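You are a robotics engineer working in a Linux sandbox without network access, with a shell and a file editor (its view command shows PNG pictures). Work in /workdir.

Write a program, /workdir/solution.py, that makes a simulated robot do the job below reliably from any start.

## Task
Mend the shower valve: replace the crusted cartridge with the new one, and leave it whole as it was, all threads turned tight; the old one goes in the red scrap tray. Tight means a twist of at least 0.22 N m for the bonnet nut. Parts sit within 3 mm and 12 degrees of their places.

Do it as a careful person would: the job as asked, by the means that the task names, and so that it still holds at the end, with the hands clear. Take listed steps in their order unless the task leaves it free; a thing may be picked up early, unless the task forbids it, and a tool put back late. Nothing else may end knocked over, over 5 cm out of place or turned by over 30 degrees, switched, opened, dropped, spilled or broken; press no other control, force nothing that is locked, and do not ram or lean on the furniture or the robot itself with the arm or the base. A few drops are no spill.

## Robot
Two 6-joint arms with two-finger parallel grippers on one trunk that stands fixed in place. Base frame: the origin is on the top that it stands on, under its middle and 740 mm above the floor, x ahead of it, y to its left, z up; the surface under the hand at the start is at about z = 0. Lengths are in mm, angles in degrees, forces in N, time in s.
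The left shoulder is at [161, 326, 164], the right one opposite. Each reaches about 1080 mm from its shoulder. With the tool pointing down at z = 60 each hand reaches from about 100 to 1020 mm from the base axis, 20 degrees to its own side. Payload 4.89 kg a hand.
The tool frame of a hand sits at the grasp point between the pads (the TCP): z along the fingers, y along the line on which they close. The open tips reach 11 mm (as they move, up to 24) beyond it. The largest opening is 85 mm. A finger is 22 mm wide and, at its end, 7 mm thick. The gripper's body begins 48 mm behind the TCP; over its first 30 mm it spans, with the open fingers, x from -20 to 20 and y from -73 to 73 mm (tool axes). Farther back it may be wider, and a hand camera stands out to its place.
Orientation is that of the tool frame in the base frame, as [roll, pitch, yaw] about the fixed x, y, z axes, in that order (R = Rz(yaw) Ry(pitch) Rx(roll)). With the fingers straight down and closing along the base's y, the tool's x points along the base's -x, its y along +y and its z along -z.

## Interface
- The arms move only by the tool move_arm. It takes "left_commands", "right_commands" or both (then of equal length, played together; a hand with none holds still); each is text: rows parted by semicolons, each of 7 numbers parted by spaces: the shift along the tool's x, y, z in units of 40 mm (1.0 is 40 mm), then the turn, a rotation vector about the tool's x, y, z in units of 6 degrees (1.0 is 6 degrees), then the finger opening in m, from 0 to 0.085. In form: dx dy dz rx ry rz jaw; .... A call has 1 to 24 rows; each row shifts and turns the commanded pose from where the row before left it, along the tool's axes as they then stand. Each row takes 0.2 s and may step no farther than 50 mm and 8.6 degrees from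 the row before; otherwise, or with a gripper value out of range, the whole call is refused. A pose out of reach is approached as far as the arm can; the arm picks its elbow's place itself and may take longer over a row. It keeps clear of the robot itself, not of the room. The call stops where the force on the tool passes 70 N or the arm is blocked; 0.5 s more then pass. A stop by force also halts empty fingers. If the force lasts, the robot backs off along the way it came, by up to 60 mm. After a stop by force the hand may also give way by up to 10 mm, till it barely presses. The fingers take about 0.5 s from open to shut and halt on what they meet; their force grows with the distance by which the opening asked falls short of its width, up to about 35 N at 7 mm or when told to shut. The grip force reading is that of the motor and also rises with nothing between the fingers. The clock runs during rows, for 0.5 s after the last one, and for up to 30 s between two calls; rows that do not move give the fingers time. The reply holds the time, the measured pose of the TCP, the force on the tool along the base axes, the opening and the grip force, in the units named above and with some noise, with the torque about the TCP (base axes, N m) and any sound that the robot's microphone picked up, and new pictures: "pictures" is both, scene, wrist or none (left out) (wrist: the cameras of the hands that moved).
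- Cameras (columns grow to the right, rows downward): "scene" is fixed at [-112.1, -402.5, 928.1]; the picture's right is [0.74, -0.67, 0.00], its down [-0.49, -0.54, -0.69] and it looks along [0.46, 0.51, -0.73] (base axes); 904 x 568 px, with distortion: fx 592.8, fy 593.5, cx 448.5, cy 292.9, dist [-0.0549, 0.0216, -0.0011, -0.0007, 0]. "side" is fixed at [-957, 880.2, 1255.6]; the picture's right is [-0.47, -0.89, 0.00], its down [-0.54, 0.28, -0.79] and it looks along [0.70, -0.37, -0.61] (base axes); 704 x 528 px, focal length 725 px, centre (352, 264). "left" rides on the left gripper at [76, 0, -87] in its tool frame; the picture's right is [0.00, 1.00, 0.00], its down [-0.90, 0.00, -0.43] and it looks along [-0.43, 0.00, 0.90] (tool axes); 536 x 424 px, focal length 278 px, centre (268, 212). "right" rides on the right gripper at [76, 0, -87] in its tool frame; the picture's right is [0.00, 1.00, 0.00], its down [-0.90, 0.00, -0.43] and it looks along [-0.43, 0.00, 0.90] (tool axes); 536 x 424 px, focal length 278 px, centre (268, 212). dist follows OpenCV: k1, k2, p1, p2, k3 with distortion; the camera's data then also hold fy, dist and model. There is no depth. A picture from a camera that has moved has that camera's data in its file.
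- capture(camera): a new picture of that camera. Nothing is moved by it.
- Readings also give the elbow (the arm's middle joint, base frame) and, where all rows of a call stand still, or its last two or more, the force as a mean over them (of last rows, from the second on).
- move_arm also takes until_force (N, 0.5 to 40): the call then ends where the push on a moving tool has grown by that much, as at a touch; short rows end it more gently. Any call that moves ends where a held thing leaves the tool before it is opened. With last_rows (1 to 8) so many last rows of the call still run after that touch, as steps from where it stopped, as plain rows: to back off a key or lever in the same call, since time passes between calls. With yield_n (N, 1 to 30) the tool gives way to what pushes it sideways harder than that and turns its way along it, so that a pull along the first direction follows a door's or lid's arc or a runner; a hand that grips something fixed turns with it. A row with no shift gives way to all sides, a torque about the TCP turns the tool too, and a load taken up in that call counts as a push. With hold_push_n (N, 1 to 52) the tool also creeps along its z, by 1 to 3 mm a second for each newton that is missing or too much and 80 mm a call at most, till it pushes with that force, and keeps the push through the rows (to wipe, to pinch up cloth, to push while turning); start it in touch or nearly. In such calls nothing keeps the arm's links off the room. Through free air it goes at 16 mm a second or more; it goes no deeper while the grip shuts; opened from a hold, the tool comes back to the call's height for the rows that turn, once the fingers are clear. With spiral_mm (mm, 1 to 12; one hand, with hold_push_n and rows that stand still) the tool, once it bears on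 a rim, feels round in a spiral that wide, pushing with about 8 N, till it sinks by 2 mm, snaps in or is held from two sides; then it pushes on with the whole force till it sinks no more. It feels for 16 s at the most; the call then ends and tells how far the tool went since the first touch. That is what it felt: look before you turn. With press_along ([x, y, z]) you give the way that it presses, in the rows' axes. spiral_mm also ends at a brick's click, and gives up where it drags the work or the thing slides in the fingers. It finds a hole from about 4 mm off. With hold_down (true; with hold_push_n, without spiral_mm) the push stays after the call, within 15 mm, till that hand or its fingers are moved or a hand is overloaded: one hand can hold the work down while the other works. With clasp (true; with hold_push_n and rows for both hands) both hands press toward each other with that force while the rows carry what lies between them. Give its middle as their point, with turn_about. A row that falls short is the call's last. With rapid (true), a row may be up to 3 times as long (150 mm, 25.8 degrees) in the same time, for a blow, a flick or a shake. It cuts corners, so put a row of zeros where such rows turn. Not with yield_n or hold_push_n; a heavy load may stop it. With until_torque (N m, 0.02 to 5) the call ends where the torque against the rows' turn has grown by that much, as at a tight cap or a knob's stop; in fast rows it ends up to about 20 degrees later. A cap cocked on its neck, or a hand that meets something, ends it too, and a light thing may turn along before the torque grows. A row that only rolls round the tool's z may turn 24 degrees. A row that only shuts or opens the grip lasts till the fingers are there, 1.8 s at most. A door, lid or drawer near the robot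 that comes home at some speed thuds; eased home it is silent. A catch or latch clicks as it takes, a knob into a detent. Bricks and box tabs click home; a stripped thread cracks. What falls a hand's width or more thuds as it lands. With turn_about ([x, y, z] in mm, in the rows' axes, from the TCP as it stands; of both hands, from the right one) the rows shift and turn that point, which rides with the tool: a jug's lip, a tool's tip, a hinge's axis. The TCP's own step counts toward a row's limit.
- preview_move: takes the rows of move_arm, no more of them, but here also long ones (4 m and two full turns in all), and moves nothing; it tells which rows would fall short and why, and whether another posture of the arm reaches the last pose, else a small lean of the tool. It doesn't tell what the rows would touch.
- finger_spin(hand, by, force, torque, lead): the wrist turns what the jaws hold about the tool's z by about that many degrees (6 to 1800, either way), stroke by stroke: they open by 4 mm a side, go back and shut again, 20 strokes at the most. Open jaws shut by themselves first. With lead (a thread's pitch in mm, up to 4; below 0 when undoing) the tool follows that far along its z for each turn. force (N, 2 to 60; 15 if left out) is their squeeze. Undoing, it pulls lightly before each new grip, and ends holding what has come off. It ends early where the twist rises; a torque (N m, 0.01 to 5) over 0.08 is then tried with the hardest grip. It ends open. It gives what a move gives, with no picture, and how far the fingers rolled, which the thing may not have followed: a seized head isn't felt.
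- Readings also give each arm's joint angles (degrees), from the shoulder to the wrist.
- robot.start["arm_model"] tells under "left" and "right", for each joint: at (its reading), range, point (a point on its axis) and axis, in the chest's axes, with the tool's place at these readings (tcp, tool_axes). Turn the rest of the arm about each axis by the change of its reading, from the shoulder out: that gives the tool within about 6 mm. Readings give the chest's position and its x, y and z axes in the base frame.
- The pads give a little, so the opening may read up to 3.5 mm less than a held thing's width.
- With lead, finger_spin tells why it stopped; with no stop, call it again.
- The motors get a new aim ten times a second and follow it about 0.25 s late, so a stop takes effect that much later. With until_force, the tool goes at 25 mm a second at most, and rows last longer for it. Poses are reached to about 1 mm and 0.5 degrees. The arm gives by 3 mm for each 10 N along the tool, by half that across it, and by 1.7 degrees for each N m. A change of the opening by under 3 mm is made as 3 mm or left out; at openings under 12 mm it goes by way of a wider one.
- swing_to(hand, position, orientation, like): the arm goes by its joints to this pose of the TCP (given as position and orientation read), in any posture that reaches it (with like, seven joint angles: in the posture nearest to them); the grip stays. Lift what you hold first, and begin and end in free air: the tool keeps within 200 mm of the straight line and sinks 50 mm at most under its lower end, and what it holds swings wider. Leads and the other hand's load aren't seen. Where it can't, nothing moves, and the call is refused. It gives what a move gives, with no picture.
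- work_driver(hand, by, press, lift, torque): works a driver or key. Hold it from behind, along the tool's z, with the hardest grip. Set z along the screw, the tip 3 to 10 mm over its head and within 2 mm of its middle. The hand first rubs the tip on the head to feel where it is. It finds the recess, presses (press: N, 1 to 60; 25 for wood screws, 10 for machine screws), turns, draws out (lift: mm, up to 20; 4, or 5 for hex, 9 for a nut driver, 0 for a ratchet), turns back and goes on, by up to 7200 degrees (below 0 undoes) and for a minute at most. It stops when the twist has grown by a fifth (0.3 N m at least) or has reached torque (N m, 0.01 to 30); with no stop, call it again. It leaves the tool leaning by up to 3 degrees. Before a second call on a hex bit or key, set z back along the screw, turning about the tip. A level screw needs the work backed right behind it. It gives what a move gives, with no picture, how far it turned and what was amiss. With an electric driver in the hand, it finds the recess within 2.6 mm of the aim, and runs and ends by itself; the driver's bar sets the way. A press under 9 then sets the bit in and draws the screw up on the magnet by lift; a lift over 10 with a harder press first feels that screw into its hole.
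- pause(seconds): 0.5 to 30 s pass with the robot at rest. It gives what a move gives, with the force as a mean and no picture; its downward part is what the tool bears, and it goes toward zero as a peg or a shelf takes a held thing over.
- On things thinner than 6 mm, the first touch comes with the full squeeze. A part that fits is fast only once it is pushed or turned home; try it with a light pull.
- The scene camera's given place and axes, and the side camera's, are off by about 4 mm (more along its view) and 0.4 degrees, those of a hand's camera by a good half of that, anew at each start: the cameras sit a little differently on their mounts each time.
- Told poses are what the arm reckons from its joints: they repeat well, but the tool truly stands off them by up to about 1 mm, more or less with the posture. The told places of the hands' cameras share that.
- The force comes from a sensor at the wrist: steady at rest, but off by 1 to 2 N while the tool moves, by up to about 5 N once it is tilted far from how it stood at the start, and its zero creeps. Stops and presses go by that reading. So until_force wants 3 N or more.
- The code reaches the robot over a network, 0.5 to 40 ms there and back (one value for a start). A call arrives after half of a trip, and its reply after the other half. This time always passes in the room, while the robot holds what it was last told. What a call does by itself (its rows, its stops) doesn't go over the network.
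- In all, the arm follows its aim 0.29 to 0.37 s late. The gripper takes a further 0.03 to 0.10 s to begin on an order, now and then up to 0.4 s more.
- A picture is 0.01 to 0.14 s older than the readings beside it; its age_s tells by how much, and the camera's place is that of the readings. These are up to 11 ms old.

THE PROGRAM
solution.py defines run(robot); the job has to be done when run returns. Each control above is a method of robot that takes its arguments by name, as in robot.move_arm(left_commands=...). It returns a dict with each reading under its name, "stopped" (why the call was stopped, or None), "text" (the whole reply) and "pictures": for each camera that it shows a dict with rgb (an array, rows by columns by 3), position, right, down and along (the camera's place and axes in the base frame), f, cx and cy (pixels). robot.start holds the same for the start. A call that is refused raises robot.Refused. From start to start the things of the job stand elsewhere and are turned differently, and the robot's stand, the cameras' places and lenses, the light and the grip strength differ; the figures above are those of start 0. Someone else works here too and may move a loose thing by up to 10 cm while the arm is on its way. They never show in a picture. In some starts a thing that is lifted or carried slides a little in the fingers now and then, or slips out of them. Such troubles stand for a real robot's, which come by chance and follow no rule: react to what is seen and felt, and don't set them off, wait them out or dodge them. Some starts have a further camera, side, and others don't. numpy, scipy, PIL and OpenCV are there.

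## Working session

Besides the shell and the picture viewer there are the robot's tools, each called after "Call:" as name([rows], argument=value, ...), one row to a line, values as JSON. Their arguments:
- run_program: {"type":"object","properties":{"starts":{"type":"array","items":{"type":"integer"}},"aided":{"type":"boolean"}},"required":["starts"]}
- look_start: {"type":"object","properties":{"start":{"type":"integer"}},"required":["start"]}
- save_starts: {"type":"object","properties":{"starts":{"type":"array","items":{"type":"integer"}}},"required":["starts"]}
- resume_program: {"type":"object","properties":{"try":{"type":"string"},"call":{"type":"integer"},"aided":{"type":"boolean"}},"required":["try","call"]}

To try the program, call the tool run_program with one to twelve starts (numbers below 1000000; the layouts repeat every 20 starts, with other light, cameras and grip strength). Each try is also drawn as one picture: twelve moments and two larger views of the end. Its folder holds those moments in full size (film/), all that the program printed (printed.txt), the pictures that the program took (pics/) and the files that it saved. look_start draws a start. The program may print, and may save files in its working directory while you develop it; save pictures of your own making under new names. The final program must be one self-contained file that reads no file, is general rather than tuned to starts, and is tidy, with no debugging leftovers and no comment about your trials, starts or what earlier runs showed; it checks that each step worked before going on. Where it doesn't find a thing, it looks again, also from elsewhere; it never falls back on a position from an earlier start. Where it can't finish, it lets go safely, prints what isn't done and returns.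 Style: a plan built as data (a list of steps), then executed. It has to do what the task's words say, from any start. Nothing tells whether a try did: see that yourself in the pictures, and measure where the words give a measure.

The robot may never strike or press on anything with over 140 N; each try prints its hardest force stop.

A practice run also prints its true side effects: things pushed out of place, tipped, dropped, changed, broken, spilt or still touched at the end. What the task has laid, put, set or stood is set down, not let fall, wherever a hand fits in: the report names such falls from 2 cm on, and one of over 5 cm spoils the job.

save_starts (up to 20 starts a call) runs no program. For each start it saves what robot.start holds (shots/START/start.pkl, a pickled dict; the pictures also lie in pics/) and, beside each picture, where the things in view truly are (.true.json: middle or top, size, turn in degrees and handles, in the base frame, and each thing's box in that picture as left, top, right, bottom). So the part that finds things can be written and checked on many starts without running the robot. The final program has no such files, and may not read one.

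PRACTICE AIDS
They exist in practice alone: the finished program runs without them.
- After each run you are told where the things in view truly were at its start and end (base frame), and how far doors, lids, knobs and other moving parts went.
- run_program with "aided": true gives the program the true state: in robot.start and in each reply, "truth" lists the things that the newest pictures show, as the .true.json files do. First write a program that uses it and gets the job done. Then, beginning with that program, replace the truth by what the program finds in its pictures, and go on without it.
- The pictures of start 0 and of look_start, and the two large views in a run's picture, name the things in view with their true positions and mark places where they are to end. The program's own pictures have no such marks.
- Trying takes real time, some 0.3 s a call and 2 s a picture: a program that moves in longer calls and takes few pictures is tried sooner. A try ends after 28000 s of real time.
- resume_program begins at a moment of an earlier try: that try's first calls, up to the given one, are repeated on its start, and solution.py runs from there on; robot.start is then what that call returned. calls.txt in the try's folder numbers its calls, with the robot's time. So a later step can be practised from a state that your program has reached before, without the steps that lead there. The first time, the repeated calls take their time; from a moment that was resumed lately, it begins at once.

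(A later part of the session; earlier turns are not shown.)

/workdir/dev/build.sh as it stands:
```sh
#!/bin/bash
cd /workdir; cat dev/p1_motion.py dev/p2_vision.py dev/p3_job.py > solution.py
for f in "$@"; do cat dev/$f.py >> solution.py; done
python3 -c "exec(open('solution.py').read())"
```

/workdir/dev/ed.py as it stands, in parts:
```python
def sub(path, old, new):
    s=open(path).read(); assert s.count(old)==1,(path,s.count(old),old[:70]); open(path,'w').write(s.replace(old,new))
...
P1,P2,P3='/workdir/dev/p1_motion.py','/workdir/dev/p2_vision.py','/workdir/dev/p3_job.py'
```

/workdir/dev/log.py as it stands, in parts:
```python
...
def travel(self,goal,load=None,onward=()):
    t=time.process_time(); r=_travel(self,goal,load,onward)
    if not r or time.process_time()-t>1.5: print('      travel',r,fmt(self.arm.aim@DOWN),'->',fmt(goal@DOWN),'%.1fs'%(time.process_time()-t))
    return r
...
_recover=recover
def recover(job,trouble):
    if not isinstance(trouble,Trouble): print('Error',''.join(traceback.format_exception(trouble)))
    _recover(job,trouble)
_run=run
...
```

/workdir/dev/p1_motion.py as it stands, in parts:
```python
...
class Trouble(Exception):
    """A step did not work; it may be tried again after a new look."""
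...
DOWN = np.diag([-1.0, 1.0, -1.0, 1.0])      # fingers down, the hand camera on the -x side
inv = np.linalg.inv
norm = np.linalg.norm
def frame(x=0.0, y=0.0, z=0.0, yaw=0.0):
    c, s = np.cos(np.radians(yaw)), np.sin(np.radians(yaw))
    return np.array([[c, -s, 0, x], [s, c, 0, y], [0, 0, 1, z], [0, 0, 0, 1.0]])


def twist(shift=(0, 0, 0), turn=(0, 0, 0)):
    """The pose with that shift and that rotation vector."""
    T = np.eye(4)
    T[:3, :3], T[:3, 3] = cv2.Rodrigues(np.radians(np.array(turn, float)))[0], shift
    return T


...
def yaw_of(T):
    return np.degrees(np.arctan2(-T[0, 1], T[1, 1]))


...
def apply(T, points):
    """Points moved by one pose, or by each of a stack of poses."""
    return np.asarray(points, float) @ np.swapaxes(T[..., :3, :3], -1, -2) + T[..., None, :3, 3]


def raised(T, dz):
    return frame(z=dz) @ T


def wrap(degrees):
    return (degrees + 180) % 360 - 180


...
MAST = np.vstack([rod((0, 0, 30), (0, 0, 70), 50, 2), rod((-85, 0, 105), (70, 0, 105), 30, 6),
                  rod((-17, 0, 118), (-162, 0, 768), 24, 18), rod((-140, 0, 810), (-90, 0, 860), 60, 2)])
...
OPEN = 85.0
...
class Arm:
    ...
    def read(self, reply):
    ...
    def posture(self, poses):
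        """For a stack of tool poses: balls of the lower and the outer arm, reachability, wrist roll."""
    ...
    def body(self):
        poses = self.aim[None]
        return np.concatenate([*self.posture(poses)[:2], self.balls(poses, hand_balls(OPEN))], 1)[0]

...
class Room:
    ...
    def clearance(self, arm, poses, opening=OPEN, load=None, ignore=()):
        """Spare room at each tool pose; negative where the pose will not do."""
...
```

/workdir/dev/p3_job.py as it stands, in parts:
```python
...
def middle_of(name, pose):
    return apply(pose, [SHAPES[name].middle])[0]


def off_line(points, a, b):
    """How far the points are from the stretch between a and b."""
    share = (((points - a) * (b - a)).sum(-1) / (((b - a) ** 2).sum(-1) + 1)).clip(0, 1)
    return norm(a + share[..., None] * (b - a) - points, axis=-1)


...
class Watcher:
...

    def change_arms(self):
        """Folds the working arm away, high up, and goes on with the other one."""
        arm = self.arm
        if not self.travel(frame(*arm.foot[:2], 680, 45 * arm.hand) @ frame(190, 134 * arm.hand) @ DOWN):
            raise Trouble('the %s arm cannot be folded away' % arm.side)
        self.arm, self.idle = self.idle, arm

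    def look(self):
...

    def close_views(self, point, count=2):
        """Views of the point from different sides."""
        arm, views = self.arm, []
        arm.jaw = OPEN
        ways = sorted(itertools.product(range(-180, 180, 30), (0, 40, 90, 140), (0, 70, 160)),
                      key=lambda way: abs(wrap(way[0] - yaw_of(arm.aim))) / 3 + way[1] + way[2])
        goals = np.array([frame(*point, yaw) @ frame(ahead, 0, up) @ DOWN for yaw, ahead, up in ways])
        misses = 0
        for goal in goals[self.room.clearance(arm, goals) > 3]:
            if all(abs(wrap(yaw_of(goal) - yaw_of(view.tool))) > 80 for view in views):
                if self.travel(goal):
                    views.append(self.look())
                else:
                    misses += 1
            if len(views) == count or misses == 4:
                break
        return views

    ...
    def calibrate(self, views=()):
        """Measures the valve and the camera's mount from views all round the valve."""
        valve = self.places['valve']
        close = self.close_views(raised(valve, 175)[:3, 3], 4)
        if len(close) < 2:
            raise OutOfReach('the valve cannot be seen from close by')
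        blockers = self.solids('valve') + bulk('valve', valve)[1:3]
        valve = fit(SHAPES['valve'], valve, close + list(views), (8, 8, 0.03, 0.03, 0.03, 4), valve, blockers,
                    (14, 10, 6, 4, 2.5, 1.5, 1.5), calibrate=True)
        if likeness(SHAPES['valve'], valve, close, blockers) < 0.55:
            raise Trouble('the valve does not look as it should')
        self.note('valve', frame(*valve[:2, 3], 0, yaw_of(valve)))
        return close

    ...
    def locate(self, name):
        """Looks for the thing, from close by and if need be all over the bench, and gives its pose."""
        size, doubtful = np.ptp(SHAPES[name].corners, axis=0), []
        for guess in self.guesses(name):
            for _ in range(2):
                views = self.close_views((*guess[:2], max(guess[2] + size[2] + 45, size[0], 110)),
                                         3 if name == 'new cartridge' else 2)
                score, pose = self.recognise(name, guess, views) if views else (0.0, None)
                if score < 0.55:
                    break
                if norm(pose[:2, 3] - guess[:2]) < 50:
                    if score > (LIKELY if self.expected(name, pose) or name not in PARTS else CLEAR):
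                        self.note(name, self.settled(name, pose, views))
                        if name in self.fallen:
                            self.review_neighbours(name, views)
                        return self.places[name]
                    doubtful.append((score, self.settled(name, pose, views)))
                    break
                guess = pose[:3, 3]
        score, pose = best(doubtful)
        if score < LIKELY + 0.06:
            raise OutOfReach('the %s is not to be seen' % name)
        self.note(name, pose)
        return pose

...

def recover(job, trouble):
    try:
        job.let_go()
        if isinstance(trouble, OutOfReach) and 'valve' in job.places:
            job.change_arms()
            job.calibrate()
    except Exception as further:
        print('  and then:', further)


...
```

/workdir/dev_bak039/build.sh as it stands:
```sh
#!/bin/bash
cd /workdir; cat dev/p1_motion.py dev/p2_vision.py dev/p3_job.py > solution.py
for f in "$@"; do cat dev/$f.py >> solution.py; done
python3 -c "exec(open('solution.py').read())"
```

```bash
cd /workdir && python3 dev/pk.py runs/051_start200/v035.pkl runs/051_start200/v036.pkl runs/051_start200/v040.pkl runs/051_start200/v041.pkl runs/051_start200/v064.pkl runs/051_start200/v065.pkl -c 2 && cat dev/h3.py dev/mkres.py dev/res.py dev/chaos.py dev/c1.py dev/c2.py
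```

```text
exec(open('/workdir/dev/h2.py').read())
import os
def loadcase(f):
    c=pickle.load(open(f,'rb')); run=os.path.dirname(f)
    J,L,R=offjob(run)
    A,B=(L,R) if c['side']=='left' else (R,L)
    J.arm,J.idle=A,B; B.aim=c['idle']; A.mount=c['mount']
    J.places=dict(c['places']); J.room.solids=dict(c['solids'])
    if c['fallen']: J.fallen.add(c['name'])
    vs=[]
    for d in pics(run,*c['nums']):
        s=A.side
        A.read({s+'_position':d['p'],s+'_orientation':d['o'],s+'_ft_force':[0,0,0],s+'_torque':[0,0,0],s+'_gripper_width':d['w']}); A.aim=A.pose
        v=View(A,dict(rgb=d['bgr'][:,:,::-1],f=d['f'],cx=d['cx'],cy=d['cy']),np.vstack([MAST,B.body(),A.posture(A.pose[None])[0][0]])); v.d=d; vs.append(v)
    return J,c,vs
def fmt(x):
    return 'None' if x is None else '<%.1f %.1f %.1f y%.0f t%.0f>'%(*x[:3,3],yaw_of(x),tilt_of(x))
def loadpark(f):
    c=pickle.load(open(f,'rb')); J,L,R=offjob(os.path.dirname(f))
    A,B=(L,R) if c['side']=='left' else (R,L); J.arm,J.idle=A,B; A.aim=c['aim']; B.aim=c['idle']
    J.places=c['places']; J.room.solids=c['solids']; J.room.walls=c['walls']; J.bench=c['bench']; return J,c
# usage: mkres.py RUN PARKN STEP  -> dev/res.py : goes on from a parking() moment (resume at the call logged there)
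import sys,pickle,base64,zlib,re,glob
run,n,step=sys.argv[1],int(sys.argv[2]),int(sys.argv[3])
c=pickle.load(open('/workdir/runs/%s/park%03d.pkl'%(run,n),'rb'))
k=[f for f in sorted(glob.glob('/workdir/runs/%s/case*.pkl'%run)) if int(f[-7:-4])<=n][-1]
c['mount']=pickle.load(open(k,'rb'))['mount']
s=pickle.load(open('/workdir/shots/%d/start.pkl'%(int(re.search(r'start(\d+)',run).group(1))%20),'rb'))
for p in s['pictures'].values(): p['rgb']=p['rgb'][:2,:2]
s.pop('truth',None); c['start']=s; c['step']=step
open('/workdir/dev/res.py','w').write('''
import base64,zlib
RES=pickle.loads(zlib.decompress(base64.b64decode(%r)))
def _run(robot):
    now=robot.start; robot.start=RES['start']; job=Job(robot)
    if RES['side']!=job.arm.side: job.arm,job.idle=job.idle,job.arm
    r=robot.pause(seconds=.5)
    for a in job.room.arms: a.read(r); a.aim=a.pose.copy()
    job.arm.mount=RES['mount']; job.places=RES['places']; job.room.solids=RES['solids']; job.room.walls=RES['walls']; job.bench=RES['bench']; job.fallen.add(RES['name'])
    print('resumed',fmt(job.arm.pose@DOWN),fmt(RES['aim']@DOWN))
    for label,*step in PLAN[RES['step']:RES['step']+1]:
        print(label,carry_out(job,*step))
'''%base64.b64encode(zlib.compress(pickle.dumps(c))))

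import base64,zlib
RES=pickle.loads(zlib.decompress(base64.b64decode(b'eJztnQl4FFW2x0MSEkBEGZGRUTGKQFAIWYCECFSxGSAQdolAhCbp0Ek6SdPpziZLXACXVkFbxwUZFJVBHB64jChLlQswjoIjyKIMAspqlKDvAe55VXVvdZKmO+kknT63us5v5su/U3Xr1rnn/u+51d3hsyL8SVOrEIUFzmhHeIEh3+h0RJgMBVlm6UW4pbBIks4F9nxLWcyszEKrMSbfbrblGKxWQ5nT0X6W1ZhZWFBks9ozbc4nnI7WSkunI7IgizR5wpkastg5vNUc51LnJGd0aqvU8NTwJU5TpKN1lq3MYpQvCs1Ocj74ADkf5mg1yJmWljamWkL5kRpic855cHjFzg1LVoZEV3F5T7+5sTR+lxBl+v0/HTdnC+MOruOeCy3hZ1Q8FVsSv4vrl3hifxup3Y7I8yO2Dx4oTOxcVXT2a6NomdLlzVNfZHM/XW80ZZyKFbLO5m+/WF3FrSrYcGPcbb34kHo5xzmlMByt5xgLMk1OU4SprTwu02XqqMpS90qjutIRmlNrLKZOHkYy7OD1YSHVCIIgCIIgCIIgCIIgCIIgCIIgCIIgCIIgCIIgCIIgCIIgCIIgCIIgCIIgCIIgCIIgCIIgCIIgCIIgCIIgCIIgCIIgCIIgCIIgCIIgCIIgCIIgiCah/w1A/O/SIQiCIEyg7kvuCh0XgiAIok+87Uu4TyGI/8H1hSC+4+v+hOsJQfxHU9cdrj9ED+D6QBB4mrsOcZ0iwQj6HUHYoaX2J3egx4kgvoD7EoKwR0vtT9DjQhBfwH0JQbQDfr6H6AH0NYJoD/weCglm0McIoj3w7yWQYAZ9iyDao6X/ng/XOwIJ+hRBtEeg9iVc/wgE6EsE0R5Q+xLWAyQQoA8RRHtA70dYH9gi2OYBfYcg2gN6/0FlW6H92Vz0Nl4EaQmg6xAqqieFXheNRS/jRJCWBLruoKL6otDrpCGCfXwIEkig6w0qm9oQuC/VJdjHhyCBALruocJqU4GOG3rduBOs40IQCKDrC2rLaKDAfYkQrONCkEAAXS9R/aOsAJ0HqHoeLONAEAj8Xd+g6w8qW0DnIVD1XatxIwhLtHQ9g647elfWgM5HS9V5rcWLIC2BVuoZdL3Ru7IGdD6CRaHrD4J4grX65q099PrVu7IGdD6CRaHrD4J4ArrOQa9LVN+UNaDzESwKXX8QpDbQ6wFVW8oa0PkIFoWuQwhSG+j1gKpNZQ3ofGhdoesQgshArwNUbStrQOdD6wpdjxBEBnodoGpbWQM6H1pX6HqE6Bto/6MGh7IGdD60rtB1CdE30P5nTYMdveQN2kdaVRXouoToG+h1AK16Q2/5hPaX1lQFui4h+gTa/6yo3tBbPqH9pTVVga5PiD6B9j8rqjf0lk9of2lN3YGuU4g+gPY9a6o39JZPaH9pTd2BrleIPoD2PWuqN/SWV2h/aU29AV23kOAG2vesqd7QW16h/aU19QZ03UKCE2i/s6p6I1jzCu2jYFFvQNcvJDiB9jurqje0lldof+hNGwK6jiHBAbTPWVe9wVqeoecfta42BHQ9Q4IDaJ+zrnoDOt+obKuvQNc1RNtA+5xV1SvQeUdlW30Fuq4h2gTa31pRvQGdb1S2tbFA1zlEW0D7WyuqN6Dzjcq2NhboOodoA2hfa031BnS+UdnWxgJd7xBtAO1rranegM43KtvaVKDrHsI20L7WmuoN6Hyjsq1NBbruIWwC7Wetqt6Azjcq29pcoOsgwhbQftaq6g3ofKOyrc0Fug4ibADtY62r3oDONyrb2lyg6yHCBtA+1rrqDeh8o7Kt/gK6LiKwQPtY66o3oPONyrb6C+i6iMAA7V/UpmmIj+1QUSHU30DXSSSwQPsXFRU1+NTfQNdJJDBA+xYVFTV41d9A10skMED7NlB+h44XFVWP2lJA102kZYH2LSs+dwd6nKiowaAtBXTdRFoGaL+y4u/mAp0XVFSWtaWBrqOIf4H2Kyu+DhTQeURFhdCWBrqOIv4B2qes+Zo1oPONiupPDRTQdRVpHtA+Zc3PWgd6nlBR69NAAV1XkaYB7U/WfKw3oOcVVZ8aKKDrK9I0oP3Jmo+R+oH2AWpwaKCBrrNI44D2J2v+RfwLtH9Q2dRAA11nEd+A9iVrvkVaFmg/6V29wVo8LQ103UXqB3qdsOZXpGWB9pVe1VdYjcvfQNddxDPQ64RVvyItC7Sv9Kq+4t6elbj8DXT9RTwDvU5Y8ykSGKD9pVf1Fdbj8zfQdRipC/Q6YcWXSGCB9pne1RusxtXSQNdhhADtv5b2ozrOFuoeaSbQfkNlU6GBrMlI8O1L7uPzU7eIn4H2GSqbygoQtRgJ/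v1IxU/dI34G2m+obCs0gazFSA3QvsP9SN9A+w6VTWWNQNZkRHv7khq3t+PuNLJ7JMBA+w6VTWWNwFRjBNp3Td2P3PF2vpHdI0BA+w+VbWWNlq3KCOt+83Uc3tr7eBsECGj/obKtrOLfKoyoQPutId81djzermvgNggw0P5DZVtZxz/VGFFh1W9NHY/79Q3cBmEEaB+iakNZxT/VGFFhxV/+Go97fw0aCmEC6HqHyrayjr/ql95hxWctNT7fHYWwALQfUdlWrdBS9UwvQPkrUONroq0QIKDrHirbqhUCVd+CjWDfj1SaaCskwEDXO1RtqNYIdL3TOsG6D6k021BIQIGud6jaUK0BVf+0RrDvRyrNNhQSUKDrHao2VGtA10GtEKz7kIofLYUEEOh6h6oN1SrQdZF1gnU/UvG3n5DAAF3vULWhWgW6LrJKsO9HKv72ExIYoOsdqjZU60DXR9bA/ah+nzT1eqRxQNc1VG2r1oGskSwRrPuQO031R2OvQ5oGdD1DDQ7VOpA1kiVwP6p/PE02GNIooOsZanBosBDIGskiwbYPudPc+fej1ZB6gK5nqMGhrNDc+tGyVZFdgn0/UmnqvDfVT0jjgK5jqMGlrNHcutIyVZFd9LYfNfd6pGWArmOowaWs0dz60rwqqB2CdR9yp6nz6ic7Ij4CXcdQg0tZpbn1pnnVkH2CfT9qLv53JFIf0HUMlQ31th6DfV/ytf74p7qxC+5HngmQPREKdB1EhdXGrs+G+gmWfclbPWrs9UhwAOFVPQNdF1EDo/5epw31H8I4TR13c69HtAmkV/UIdL1E9a+6E+h1q5V1Hai8INoG2qcIEoxAr2t3oPPhDnQ+ELaB9ieCBDMNrbtArnVP94cCatwI20D7EkH0APQ6bwjMC8ISUH5EED3ibf1BrH1PsJIXRN9A+RBB9Ii39Qex9n0BKi+s8GTeMBKg0+ac44iwmA2ZxiLnAme0o3WxwVxsdJoiTG1TQxY7TZctdU5yRqe2Sg1PDV/iNF314PCK3n9dfv736irO8eXk3yYfukNQB5vO3Tx/R2YRT49zajv1/PzkW3eNMc8QPafqHOf5+KXtlJjDbVZDWb1hnnut74HwrlXcKX5kYvGhXa4wbz7ffWlC3xyeHufUdur5n5ZnLOkRZeT9Emak2WjINhtt9Uba7cn4VTvuqeLuWtIr9Jo5O1x32PT5W5dP/2o+T48Lajv1/IGEn3b+kJkt+iXSywvNWVGZBqvNmpM1F9IAw3if4g0rsNef1RaNsiLVtygjisxGI+h6Gu1ToKZQ0+WOywuMJT5a4MJdF25ZnXeSKxm34fWu+04KYa9s//b1+Z9v+/LaT0euOZTJP5CrHOde3lCptDv0zZYlEzqcHvJJhxnL5u0uEpNPzwst+Xnvtu6tK5MP9jq97YGJ56WyVMX1fn1r4nvtpzVgXRKzXcpuoTknixSuiCKboUB6neGMvjTwDqlhSuDDJrSq6cO913Vj00+X/7OSIyXyiOs8ueQo9yo9rx6PnNkpoccrywe59/cbuV5Y59ae/i6490+vF0h/LwxSj9D7CfT+Ll+E09//Ts+rx9s9tHLswLJXt6j9eYnfdZxez6n9eUx1rfi8HCf+uTTlixWnWJRGFQb+t/TkuXNm2flvCp7es+G5BbxynF/EH5d/P1TGR6Y9HHfbe/l8B+VEP/6XjbbdH27LFr9W2heJpL1d3HE49mXD24Vi1IrOmcX3ThbrRtOPl6NZ4sG7aAFwC3SgU6ZOoXJcmtLjdIp/olP+o5KdBL4dtcTX1CKk/SKXhaqppepGo1rAaOrusRZEUCMMX0YLquBeeN0KsmuW3Aqx4HZccC/Q/sliBMli7B/VbU+8dJNZrK6+3zppYyn/s/3b8D8+MPOWVekbbxC7uWUh2utCCJbx/1j5edvfUu4iujNdrNvb8KAbPxm3lYy/o43Mfzczf5TfOIeruIr3dfx1CqG3ob59/HTa+xsqucSee/9xvO1R1/Hvjsx/LP67I9zqDqd+6rulprBZv/Ccgv7kekHtTz3+MrleOEP7c0u9MO1g3Sn5J7leSKL9qcd/JNcLL9D+1OODD3ieKno9p/anHn+Rjkftz79TqBZCZepuLOFnTv5T+It/nscP+0dVpzPfZvBHD6y96qcrRosZvR6fHrtrrnjno0sjXiiziIrlhxWK/3zl5jYj+maKIW9NurKy8z7uojz1w438hk6j+zydXcSny+1/LnGzwGi0AKMWeM/Gb5KntDCfWCB3Cn9OrmKRdxALPGImFviCrvZWVmKBqrniU9OP9Nqzb5ioWOC+2cQCEfOIBZ5x2wsrJrj2wt4N7IX0XbDg/m7Z7V20a5bc3j0LbscF93fV/smiWgsH5j078FBuprii/64V+W8V8Sdf3/HfG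b3HiO++Fnex88fZvKfe6t8LtDV+Zdwji3wc/xAf9kJtjV+df0XHZOl2/Or8K+OuNOp2/Or8K/raOC/jN5oSMjwkIVJNwt/pB2yC+wdxbh/QuYJ2+2DO/Tjn/oFdY5NwJmPzswNzKoWtB9+fH1P2ATfzsffPR8884iU5kSQ5SaG/nK182bBQbLXg4vk9SYv5uw0XK0u7FPGdym+acN2zM+smZ5mFPyO88e9HCspFkiSDKbnhj1DwmYEQwGeGe+gzQ5WZPjNMps8M08gzw+X55JmhSxF5ZhhKnxkKTfSZYQR5Zgijzww7LOSZ4U71mWGYqEjFFHxsZNQCbakFqvOIBR6aSCxwKp1Y4HdqgeXUAu9QC8zKIRZ4cpR4Vm7f8y5igTRqgWM2NwukowUYtcDaImIBjlqg3QRigbnTiQW2FhAL/EAtIFUDxQI35FILpBILrJnJz5bbHy4kFrjHzQJihmvPHOppz0QfwPqgo5344IoC4oNXpxIf7JxCfPB9HvHBg/Qd5MZ5xAfj6TvIqTzZDboZSCm4g76DPEN3g4pUMUFm71RefSwYhT5gzwdDqQ8KqQ9y76BPBdQHj1Af3El9cA/1QVW22PutbZNfWjeYfpJAfbCE+qBLMfFByGjigyemuXwwvuHHQ/XbQfVbQPXbvqQd0fzAkP9wt/aIGnfg17NcOffrNV03H982p91dI0xRnwldF22edNu+s9zUsddVF1ee2aZ+u6h+i6h+W9gzq7t8vdC3V2elP+uGHb8WHz6y7fENH8rXCx0qTUp/E/ssvOIz++ZtF0k8wlISj5BE4hnSj8Qj9CbxCHeTeIZMJ/FwN5B4hCkkniHFJB7uFRKP0IPEMySaxMP1IvEIhSSeITQeLozEw9lIPEPot6VD6Lei6refrm9R1W9L1W9F6zfC1uqH8oSEdHF/u122L7sVitcsGv7Cpudt4qBFg8x99xeJkxe+51h+LFes2P0/j3a8abR4eNH2t448M5s3L85O/v6zebzS/nAxr7TvXMxPkNsbCvlxp6btbLN8Kr+y+ybztBUm7oZxLz76fPXtvj0boAUCboGrpot58pS2tRALXG0nFkizEQt8lkcs8PVY8V25/eRZxAJ3UgsYqQVW2okF5hUQC2yc7GaBNLQAoxZ4YgaxQA61gJ1aYD21wHIztcB4YoG9GcQCP1uIBVpTCwyhFtiYTywQN8llgWU9Ju7cLahvEo3y311YDWXy313gd+51dnPY79xXnipbeeqLCn5S29HbDo9fzKeWv93u/1Lv58vkEz3n85vGXNgQN8rATz89pXWyJUe87dP/HfRpwkJRaf/YfeJYuf3D94rlcvs1pWLWk98ZMpdNEXvYXg29PsnC1wmmYqjr6SC04aeDnRuWrAyJruJmVDwVWxK/i7NM6fLmqS+yufVtP37+uqmnuPg1I6aPPnmCO/XM9x+8uXkOl7L/hr8U37eHy55+/6b3XjjLTV9yxSchcZO5nKff3Fgav0vol3hifxupv/PXG00Zp2KF1duLl488eUKY+O5d33WT+rv/pm4rdt87XfhX36R/v/vCWSEsaujPC6X+Xh78i2XVwSyBxiNMI/EINB7hNRKPkEDiEU6QeIRxJB7BSOIRZpN4BCOJh6PxCFUkHu4VEg83nsQjPEDi4XaQeLjLSTzCSyQeLsr0+386bs7mdkSeH7F98EAu62z+9otSXaDHBXpcoMcbMEL8O/Pe/ryNnT8x6uadL32exadtbDdyzcMjxY2z23df82i+OOOKq1aNfrZY/PeUay683LFUVNr/yyoek9tPmS2uTF/84t7tk/n02CWPT46cx2fI7b8s5ZX2E8v5H4+WH1kzqac4aNNXF9dO8f50UPNRs5rvGW759uaLPLe8/kTzmuc2//S44J/8qR81Z1m/KVi7vIDk5XQRycNcC6/kb3eBWGbZWjV57RA6/hFqXbQ7WpcYzGYvf4/WSk3GNd5WueegWpGg2ihNNjwgeku2e/81VaMR/VcsFdUiH16Uk2V0OsLNxmyb0xFmyMmv968DF/dcdu2rbY4KBwZ16Va6sVL476eGi5vHDxWO9D+085n+dv6XH9eVyccvdO9zZm2bo9zVxe2f7N+lH3fdyotf5m2eK07J3rflML9mW+fb9nyYFj6Ce/6rz5+rVt94VcyoW3y8lEZHeE6Wuf4/YgxN67965aqTwrj7Sjo8L+kzkyKmHk4bKzycHh7y+/50/sykqBXy8ZXXfxX7t1UnuZHbp9+7+uWqwTfGnjGNPj1XLInaeEEOb/Md64bLWv3p2kQ5zAOrLYPbcYt9C7N1fqG9wPtfsl7pCM1Ocj74ADkaZuqUlpY2Rt7IlB+pIVIX0khW5YU4R3w0jHPef/OyXie/E9Z/ZN9nLT8kHLbtrh4SMpmfcEt8v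HzHiEhL1tUTRnHrnlqYf/zM0W0VYz+uuOz8We7Acxe3tlqSzL2zIdU4T7ruQpcx+245+R1XdmVscvVjU0XfRlJkM1htyh9jRhbZCi0WY5YzzRFuM5banOlvhIaE2HLyjclRsTGx7WQfzbIUFuXYcgoLkqNm9EvsFxPfOyo+Liaud1RC0oCYfhmkTaE1x1hgM9BmfeKSpKt7Ryk/+sQlDowZSNvJ/y+0Zkrdz6hpIf2gp22F1nl2byfnWnOkWK2zSnKybKbkqKT+MXF1T9CeXYHnFuYU2KIMBXPNxiKpz4TYmP69owbKP5SeExNiBvaOSkqI6ScdVY7ILejNjOY5hSXSRXFxicpYE5PkBv2T4uWhWHPmmtzykij30idB6i1Rys9AKU1qM/fUSNlIkprGyt2quSEtvSeHnPeWHXLWU3rqnnHlRz3hlqA+cQkxA+Sg4mVR+o+LTZKjHThAnnYpSfHyaamVelM1TX3iE+Vk9kkYGKfkSUqXNKxMk7HIFlUrT3TUys+4Af3k4EkbQ6kSwYw4OqjY2H5kcL2Vi8jv6kn5YE0KpKMZGVLNk13rTFG97ri8jnfl8p7CL1itfEiSwvfv8ozEsyl8aY9sGaPjSncbK1eI2RVKb65upSPzP5HYZaQ3UOdMae5qdckLo+OyWgZvsPGfLjW8M4WfersSrNtZcvuagXe8xPtk8EPoUPhu7vflJ5XRdEz5gr64Q21MrzI6ai0L0l8GiSaFL1lF296bqKTX6OhQd4HQ5O8n7cWSX+ksWDNp+46XrBSafRqX8M4z5EVN9jvUXTINZrR97SXUYOurPCypWhNwlYd15UzhaJSOP126ush4bk0gIxd70Rc1UzCDHuHT2ysjlKbAQV6oV0kWqrXmSIe3naQ5LbWoc/BndQ7qLj6lvSuPrhd8lmt+axai3FZuzp2j0XHJA76uvG54n5oMKb2pR13t6py+NL9qO6PR0caSk2mzW9V/zFSUaSwwKi/buAK+dKcNW+zjPnvNLjl17RfwSnbiK3jltscf4Mn+p6TRc/+5kdL+J3XQcee7mx6JOCv88n2lOLDb/jqPY47wrMISL/Gp1x+77Im19078jHv840WjhAWnuMdn/jH8l++/EUgABnNhwdz6O1hTtrNX8uMfC+a2P6+a+8bXQvRCxzt5bc+QDlplS2Zc8hlxW2hmqfTbfPIsKP1WJv1mTSNGDc2Wf1tykJwLz8op8jTu1q7bRkfu7jLxy2tfE9YfnFU8vutTXN+C1a22tJ4kKOk4d7tQJw/SI1GW0ex0RFgNWTkG6UVrw1zjrCJpJbx63Wtt4nqccYRZ587xcMNQ6X9hS5XJtMfVTKaj1Xynp+lsv8g+baF96iJb+gL7VPIvSugc+uAYNaFKQjqX8cryCCslH5d/XOK7JfoMv67y6wF/oVY4x13tGPNteD+D4Kslfhz6afa+U99xpJ8x3N/W/UNK8iHOZ0uoF2x/LK6kz42zBNqhEkBuVKi8+ueZVBfInrCItT2RS1Z6zSStOjF76IOJY3NjpEu9zlFuf+Xm7acXTJxRMOHO/PHSTzIF5E1GY2fgbCmZgTf688/K/l2+oLEzcIugzsBva3/YM27OBM7nRVneaX3KMXUGbhG6ds4d97+PNmIG1AvoquBoh02egSfvibj5cN9rfZuBcTNHTpg1Ku2u2yfMHkVnQHm319gZiLhDVMrjh4tF5feCpb7PwGW3d7eHPvstt3fLN52u/+hY3XLgwwxknp0+bMjpfQKZuaPClqeWXVE+4IzvZZHU5f9yF6Llv7E6zgkdViS8+OY3tWdg8dbadbE4pPYMWNxn4PUf1v56yvywbzNwfc9bru3R6y/do7t076nMgN3R1mDNn0XKoDQPuQapoTwfoQYbfegqP5ayvtPdKfxN599/bGb0hdoPXeWDLasPtJMeug7K53pJO/69UpPzH0hXLV3fqfzYKKM0J9Ljg1Hdj0X6j11TePpC2WfFaSI9OrO+3Vc5yrvunlVRq4cJFfTovCtrHfV8N+NR9Sh5IW3mrS3yk44aJZ+m3qOc9xCCeLN62ko2sEad5jPU56SSv6t3oY9Hyun56kNp9gr6GLUggjzhK6dL1SFNVEdR57Tr/UG/T+jVxTvIaaMj3FCa43oyuiS7KcK5WlFyR5N/Xbis+q8pXOUTh/964da8hp6M6pxu4GpBPS14PO26yNWu7tXqQ5vAzxm354e1v9V+KosoMksVRRnlgwSjI8yWaXF799SPPnXyeR8pU2R0tLUVFppn1X52VPORIoxRb0jvTMIY4/7syNF4yCBcj5ZqlK78Gu25yWSV5b4uKXmuVlbSYOm5uuumiZWLb6j9XB1P11TNc/VDZN2Jt44l7yVy3yT9MLzEcrfWhOhaX6LH9cVPi6Kn531Fpqkxp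8VB6luU0mI6yWVna60Q+2l69ULXOhxBsqicLtlB348U3+3p9IKD9OqSn+nbj3nh5LQxd0fNCC9JbI1HFXPsvvGpSVsHDUjhqrrsjpxVuKdxq6v+qwX1tOD5tHq0pps6tp7Uekur1QV9U4TsruOLZx1cX8u3uZ+SEaorK/czat9a74z/oDmfTcqYMXdvTVZqVtTwtbfETo03pHD0buTWrqOudjSGBiOz2+VnCZvR4kwNs8f8P8ElwzA=')))
def _run(robot):
    now=robot.start; robot.start=RES['start']; job=Job(robot)
    if RES['side']!=job.arm.side: job.arm,job.idle=job.idle,job.arm
    r=robot.pause(seconds=.5)
    for a in job.room.arms: a.read(r); a.aim=a.pose.copy()
    job.arm.mount=RES['mount']; job.places=RES['places']; job.room.solids=RES['solids']; job.room.walls=RES['walls']; job.bench=RES['bench']; job.fallen.add(RES['name'])
    print('resumed',fmt(job.arm.pose@DOWN),fmt(RES['aim']@DOWN))
    for label,*step in PLAN[RES['step']:RES['step']+1]:
        print(label,carry_out(job,*step))

# ---- dev: practise recovery by letting a carried part go on purpose ------------------------------
import zlib
CH={}
_follow=Watcher.follow
def follow(self,path):
    name=getattr(self,'held',None)
    if name and 'rng' not in CH:
        CH['rng']=np.random.default_rng(zlib.crc32(self.robot.start['pictures']['scene']['rgb'].tobytes())); CH['n']=0
        CH['at']=set(CH['rng'].choice(WHICH,HOWMANY,replace=False)); CH['seen']={}; print('  CHAOS plan',CH['at'])
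    if name:
        key=name+(' on' if CH.get('back') else ' off')
        if key in CH['at']:
            CH['at'].discard(key); rng=CH['rng']; arm=self.arm
            k=int(rng.integers(1,len(path))); arm.play(path[:k])
            if rng.random()<LEANP:
                for _ in range(30):
                    a=rng.uniform(0,6.28); l=rng.uniform(20,55); T=twist(arm.aim[:3,3]+(0,0,30),(l*np.cos(a),l*np.sin(a),0))@twist(-arm.aim[:3,3])@arm.aim
                    p=between(arm.aim,T)
                    if self.room.clearance(arm,p,85,apply(self.hold,SHAPES[name].corners[::7])).min()>5: arm.play(p); break
                arm.jaw=85; arm.rest(4)
            else:
                arm.jaw=85; arm.play(path[k:k+3])
            print('  CHAOS drop',key,fmt(arm.pose@self.hold)); arm.rest(5); arm.grip(0)
            raise Trouble('the held thing left the tool')
    return _follow(self,path)
Watcher.follow=follow
_scrap=Job.scrap
def scrap(self,name):
    r=_scrap(self,name)
    if r: CH['back']=True
    return r
PLAN=[(l,scrap if a is Job.scrap else a,*w) for l,a,*w in PLAN]
ALL=['handle off','sleeve off','nut off','old cartridge off','new cartridge on','nut on','sleeve on','handle on']
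WHICH,HOWMANY,LEANP=ALL,3,0.35

_lift=Handler.lift; DONE2=set()
def lift(self):
    name=self.held; arm=self.arm
    if name not in DONE2 and self.on_valve(arm.aim@self.hold) and name in ('nut','sleeve','handle','old cartridge'):
        DONE2.add(name)
        arm.line(raised(arm.aim,{'nut':24,'sleeve':22,'handle':8,'old cartridge':16}[name]),5)
        arm.grip(arm.width+14); arm.rest(3)
        if name!='old cartridge': arm.line(raised(arm.aim,{'nut':4,'sleeve':18,'handle':22}[name]))
        arm.grip(0); arm.rest(3); print('CHAOS',name,arm.width)
        raise Trouble('the %s is stuck'%name)
    return _lift(self)
Handler.lift=lift
```

View /workdir/dev/a.png

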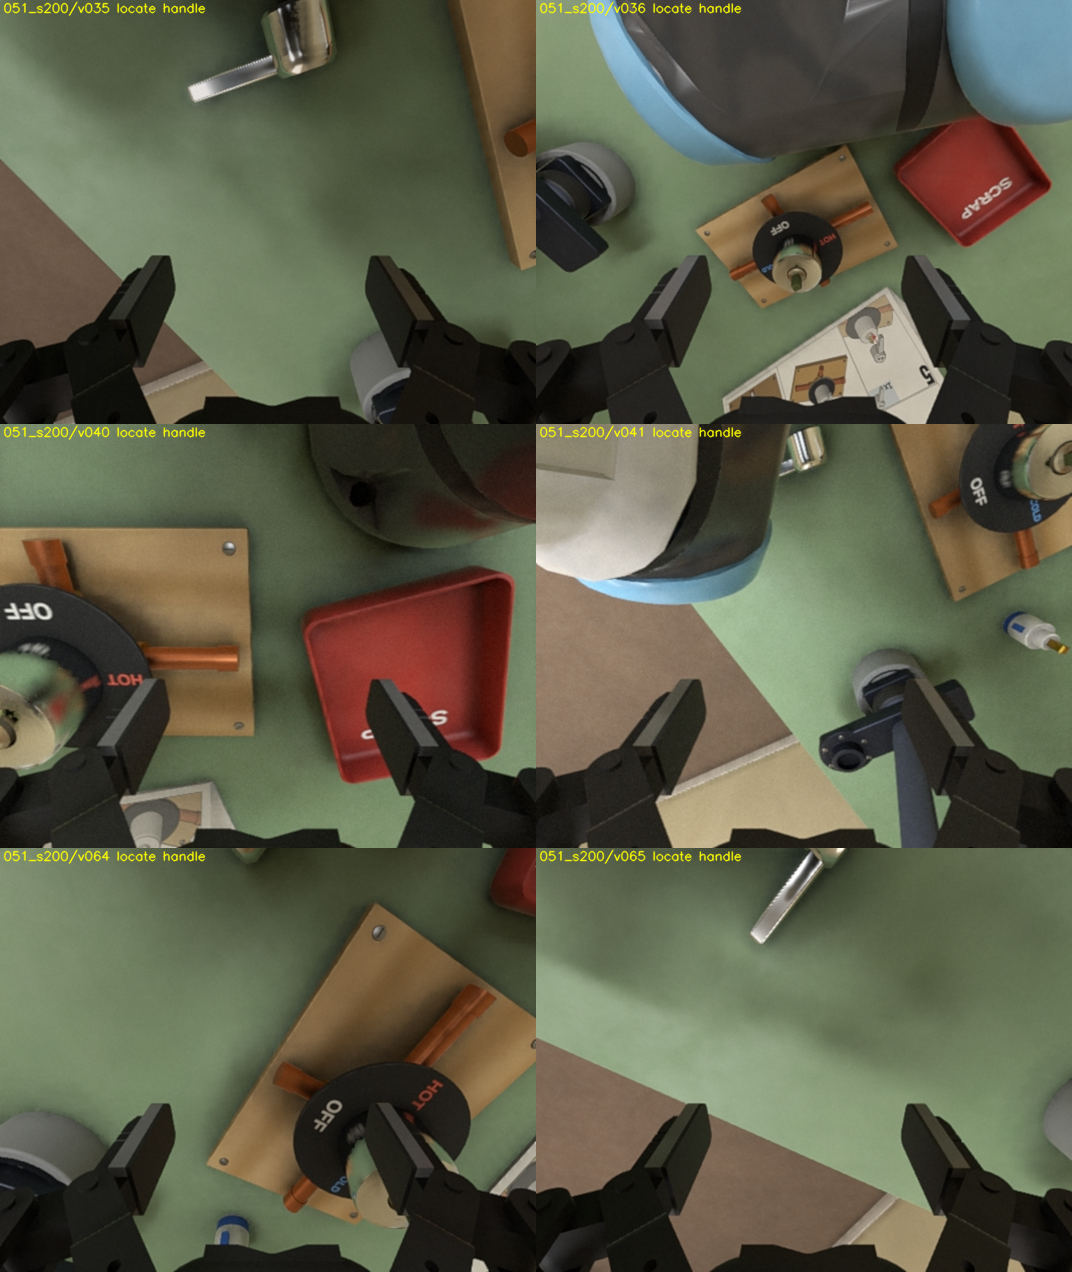

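```bash
cd /workdir && cp -r dev dev_bak051 && cat dev/ed.py && cat > /tmp/e1.py <<'EOF'
exec(open('/workdir/dev/ed.py').read())
sub(P3,'''    def change_arms(self):
        """Folds the working arm away, high up, and goes on with the other one."""
        arm = self.arm
        if not self.travel(frame(*arm.foot[:2], 680, 45 * arm.hand) @ frame(190, 134 * arm.hand) @ DOWN):
            raise Trouble('the %s arm cannot be folded away' % arm.side)
        self.arm, self.idle = self.idle, arm
''','''    def change_arms(self, wanted=None):
        """Folds the working arm away, high up and with its shoulder off the wanted thing, and goes on with the other."""
        arm = self.arm
        folds = np.array([frame(*arm.foot[:2], 680, heading * arm.hand) @ frame(190, 134 * arm.hand) @ DOWN
                          for heading in (45, 90, 0, 135, -45, -90, -135)])
        if wanted in self.places:
            shoulders = arm.posture(folds)[0][:, 7, :2]
            apart = norm(shoulders - middle_of(wanted, self.places[wanted])[:2], axis=1)
            folds = folds[np.argsort(-np.minimum(apart, 220), kind='stable')]
        if not any(self.travel(fold) for fold in folds[self.room.clearance(arm, folds) > 0]):
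            raise Trouble('the %s arm cannot be folded away' % arm.side)
        self.arm, self.idle = self.idle, arm
''')
sub(P3,'''    def close_views(self, point, count=2):
        """Views of the point from different sides."""
        arm, views = self.arm, []
        arm.jaw = OPEN
        ways = sorted(itertools.product(range(-180, 180, 30), (0, 40, 90, 140), (0, 70, 160)),
                      key=lambda way: abs(wrap(way[0] - yaw_of(arm.aim))) / 3 + way[1] + way[2])
        goals = np.array([frame(*point, yaw) @ frame(ahead, 0, up) @ DOWN for yaw, ahead, up in ways])
        misses = 0
        for goal in goals[self.room.clearance(arm, goals) > 3]:
''','''    def in_sight(self, point, tools):
        """For each tool pose, whether its picture would hold the point, with no link of the robot before it."""
        cameras = tools @ self.arm.mount
        local, eyes = apply(inv(cameras), [point])[:, 0], cameras[:, None, :3, 3]
        spare = [(off_line(balls[..., :3], eyes, point) - balls[..., 3]).min(1)
                 for balls in (self.arm.posture(tools)[0], MAST, self.idle.body())]
        return (np.min(spare, 0) > 5) & (abs(local[:, :2]) < 0.6 * local[:, 2:]).all(1)

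    def close_views(self, point, height, count=2):
        """Views of the point from different sides, with the TCP that high above it or higher."""
        arm, views, ways = self.arm, [], []
        arm.jaw = OPEN
        for yaw, up in itertools.product(range(-180, 180, 30), (0, 70, 160)):
            cost = abs(wrap(yaw - yaw_of(arm.aim))) / 3 + up
            ways += [(cost + ahead, frame(*point, yaw) @ frame(ahead, 0, height + up) @ DOWN) for ahead in (0, 40, 90)]
            ways += [(cost + 40 + 3 * lean, twist(point, lean * frame(yaw=side)[:3, 0])
                      @ frame(0, 0, (height + up) / np.cos(np.radians(lean)), yaw) @ DOWN)
                     for lean in (20, 40) for side in range(0, 360, 45)]
        goals, misses = np.array([goal for _, goal in sorted(ways, key=lambda way: way[0])]), 0
        for goal in goals[(self.room.clearance(arm, goals) > 3) & self.in_sight(point, goals)]:
''')
sub(P3,'''close = self.close_views(raised(valve, 175)[:3, 3], 4)''','''close = self.close_views(raised(valve, 50)[:3, 3], 125, 4)''')
sub(P3,'''            for _ in range(2):
                views = self.close_views((*guess[:2], max(guess[2] + size[2] + 45, size[0], 110)),
                                         3 if name == 'new cartridge' else 2)
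''','''            for _ in range(3):
                height = max(size[2] + 45, size[0] - guess[2], 110 - guess[2])
                views = self.close_views(guess, height, 3 if name == 'new cartridge' else 2)
''')
sub(P3,'''def recover(job, trouble):''','''def recover(job, trouble, *what):''')
sub(P3,'''            job.change_arms()
            job.calibrate()''','''            job.change_arms(*what)
            job.calibrate()''')
sub(P3,'''            recover(job, trouble)''','''            recover(job, trouble, *what)''')
sub('/workdir/dev/log.py','''def recover(job,trouble):''','''def recover(job,trouble,*w):''')
sub('/workdir/dev/log.py','''    _recover(job,trouble)''','''    _recover(job,trouble,*w)''')
EOF
python3 /tmp/e1.py && python3 dev/mkres.py 051_start200 36 3 && dev/build.sh spy log res && grep -n "" runs/051_start200/calls.txt | sed -n 119,125p
```

```text
def sub(path, old, new):
    s=open(path).read(); assert s.count(old)==1,(path,s.count(old),old[:70]); open(path,'w').write(s.replace(old,new))
def cut(path, a, b, new):
    s=open(path).read(); i=s.index(a); j=s.index(b,i); open(path,'w').write(s[:i]+new+s[j:])
P1,P2,P3='/workdir/dev/p1_motion.py','/workdir/dev/p2_vision.py','/workdir/dev/p3_job.py'
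119:119 252.6 s preview_move
120:120 256.9 s move_arm
121:121 257.7 s move_arm
122:122 278.5 s move_arm
123:123 280.5 s move_arm
124:124 280.5 s preview_move
125:125 283.3 s move_arm
```

Call:
resume_program(try="051_start200", call=121, aided=true)

```text
start 200: the program ran to its end; ended at 900 s after 532 calls; force stops 0; side effects: none; picture: runs/052_start200/film.png
truly, at the start (base frame, mm): new cartridge middle [189.0, -6.0, 41.0], turned -137.0 degrees; lever handle middle [182.0, 190.0, 113.0], turned -90.0 degrees; trim sleeve middle [210.0, 190.0, 72.0], turned -90.0 degrees; red scrap tray top [240.0, 428.0, 4.0], turned -74.0 degrees; green coil middle [410.0, 730.0, 14.0], turned -173.0 degrees; scrap tray middle [240.0, 428.0, 15.0], turned -74.0 degrees; leaflet middle [508.0, 85.0, 133.0], turned -76.0 degrees
truly, at the end (base frame, mm): new cartridge middle [189.0, -6.0, 41.0], turned -137.0 degrees; lever handle middle [20.0, 276.0, 13.0], turned -2.0 degrees; bonnet nut middle [210.0, 190.0, 71.0], turned -90.0 degrees; trim sleeve middle [210.0, 190.0, 72.0], turned -90.0 degrees; crusted cartridge middle [208.0, 190.0, 77.0], turned -90.0 degrees; red scrap tray top [240.0, 428.0, 4.0], turned -74.0 degrees; scrap tray middle [240.0, 428.0, 15.0], turned -74.0 degrees; leaflet middle [508.0, 85.0, 133.0], turned -76.0 degrees
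take the handle off False | calls 532 time 899.8 cpu 301 | troubles 8
```

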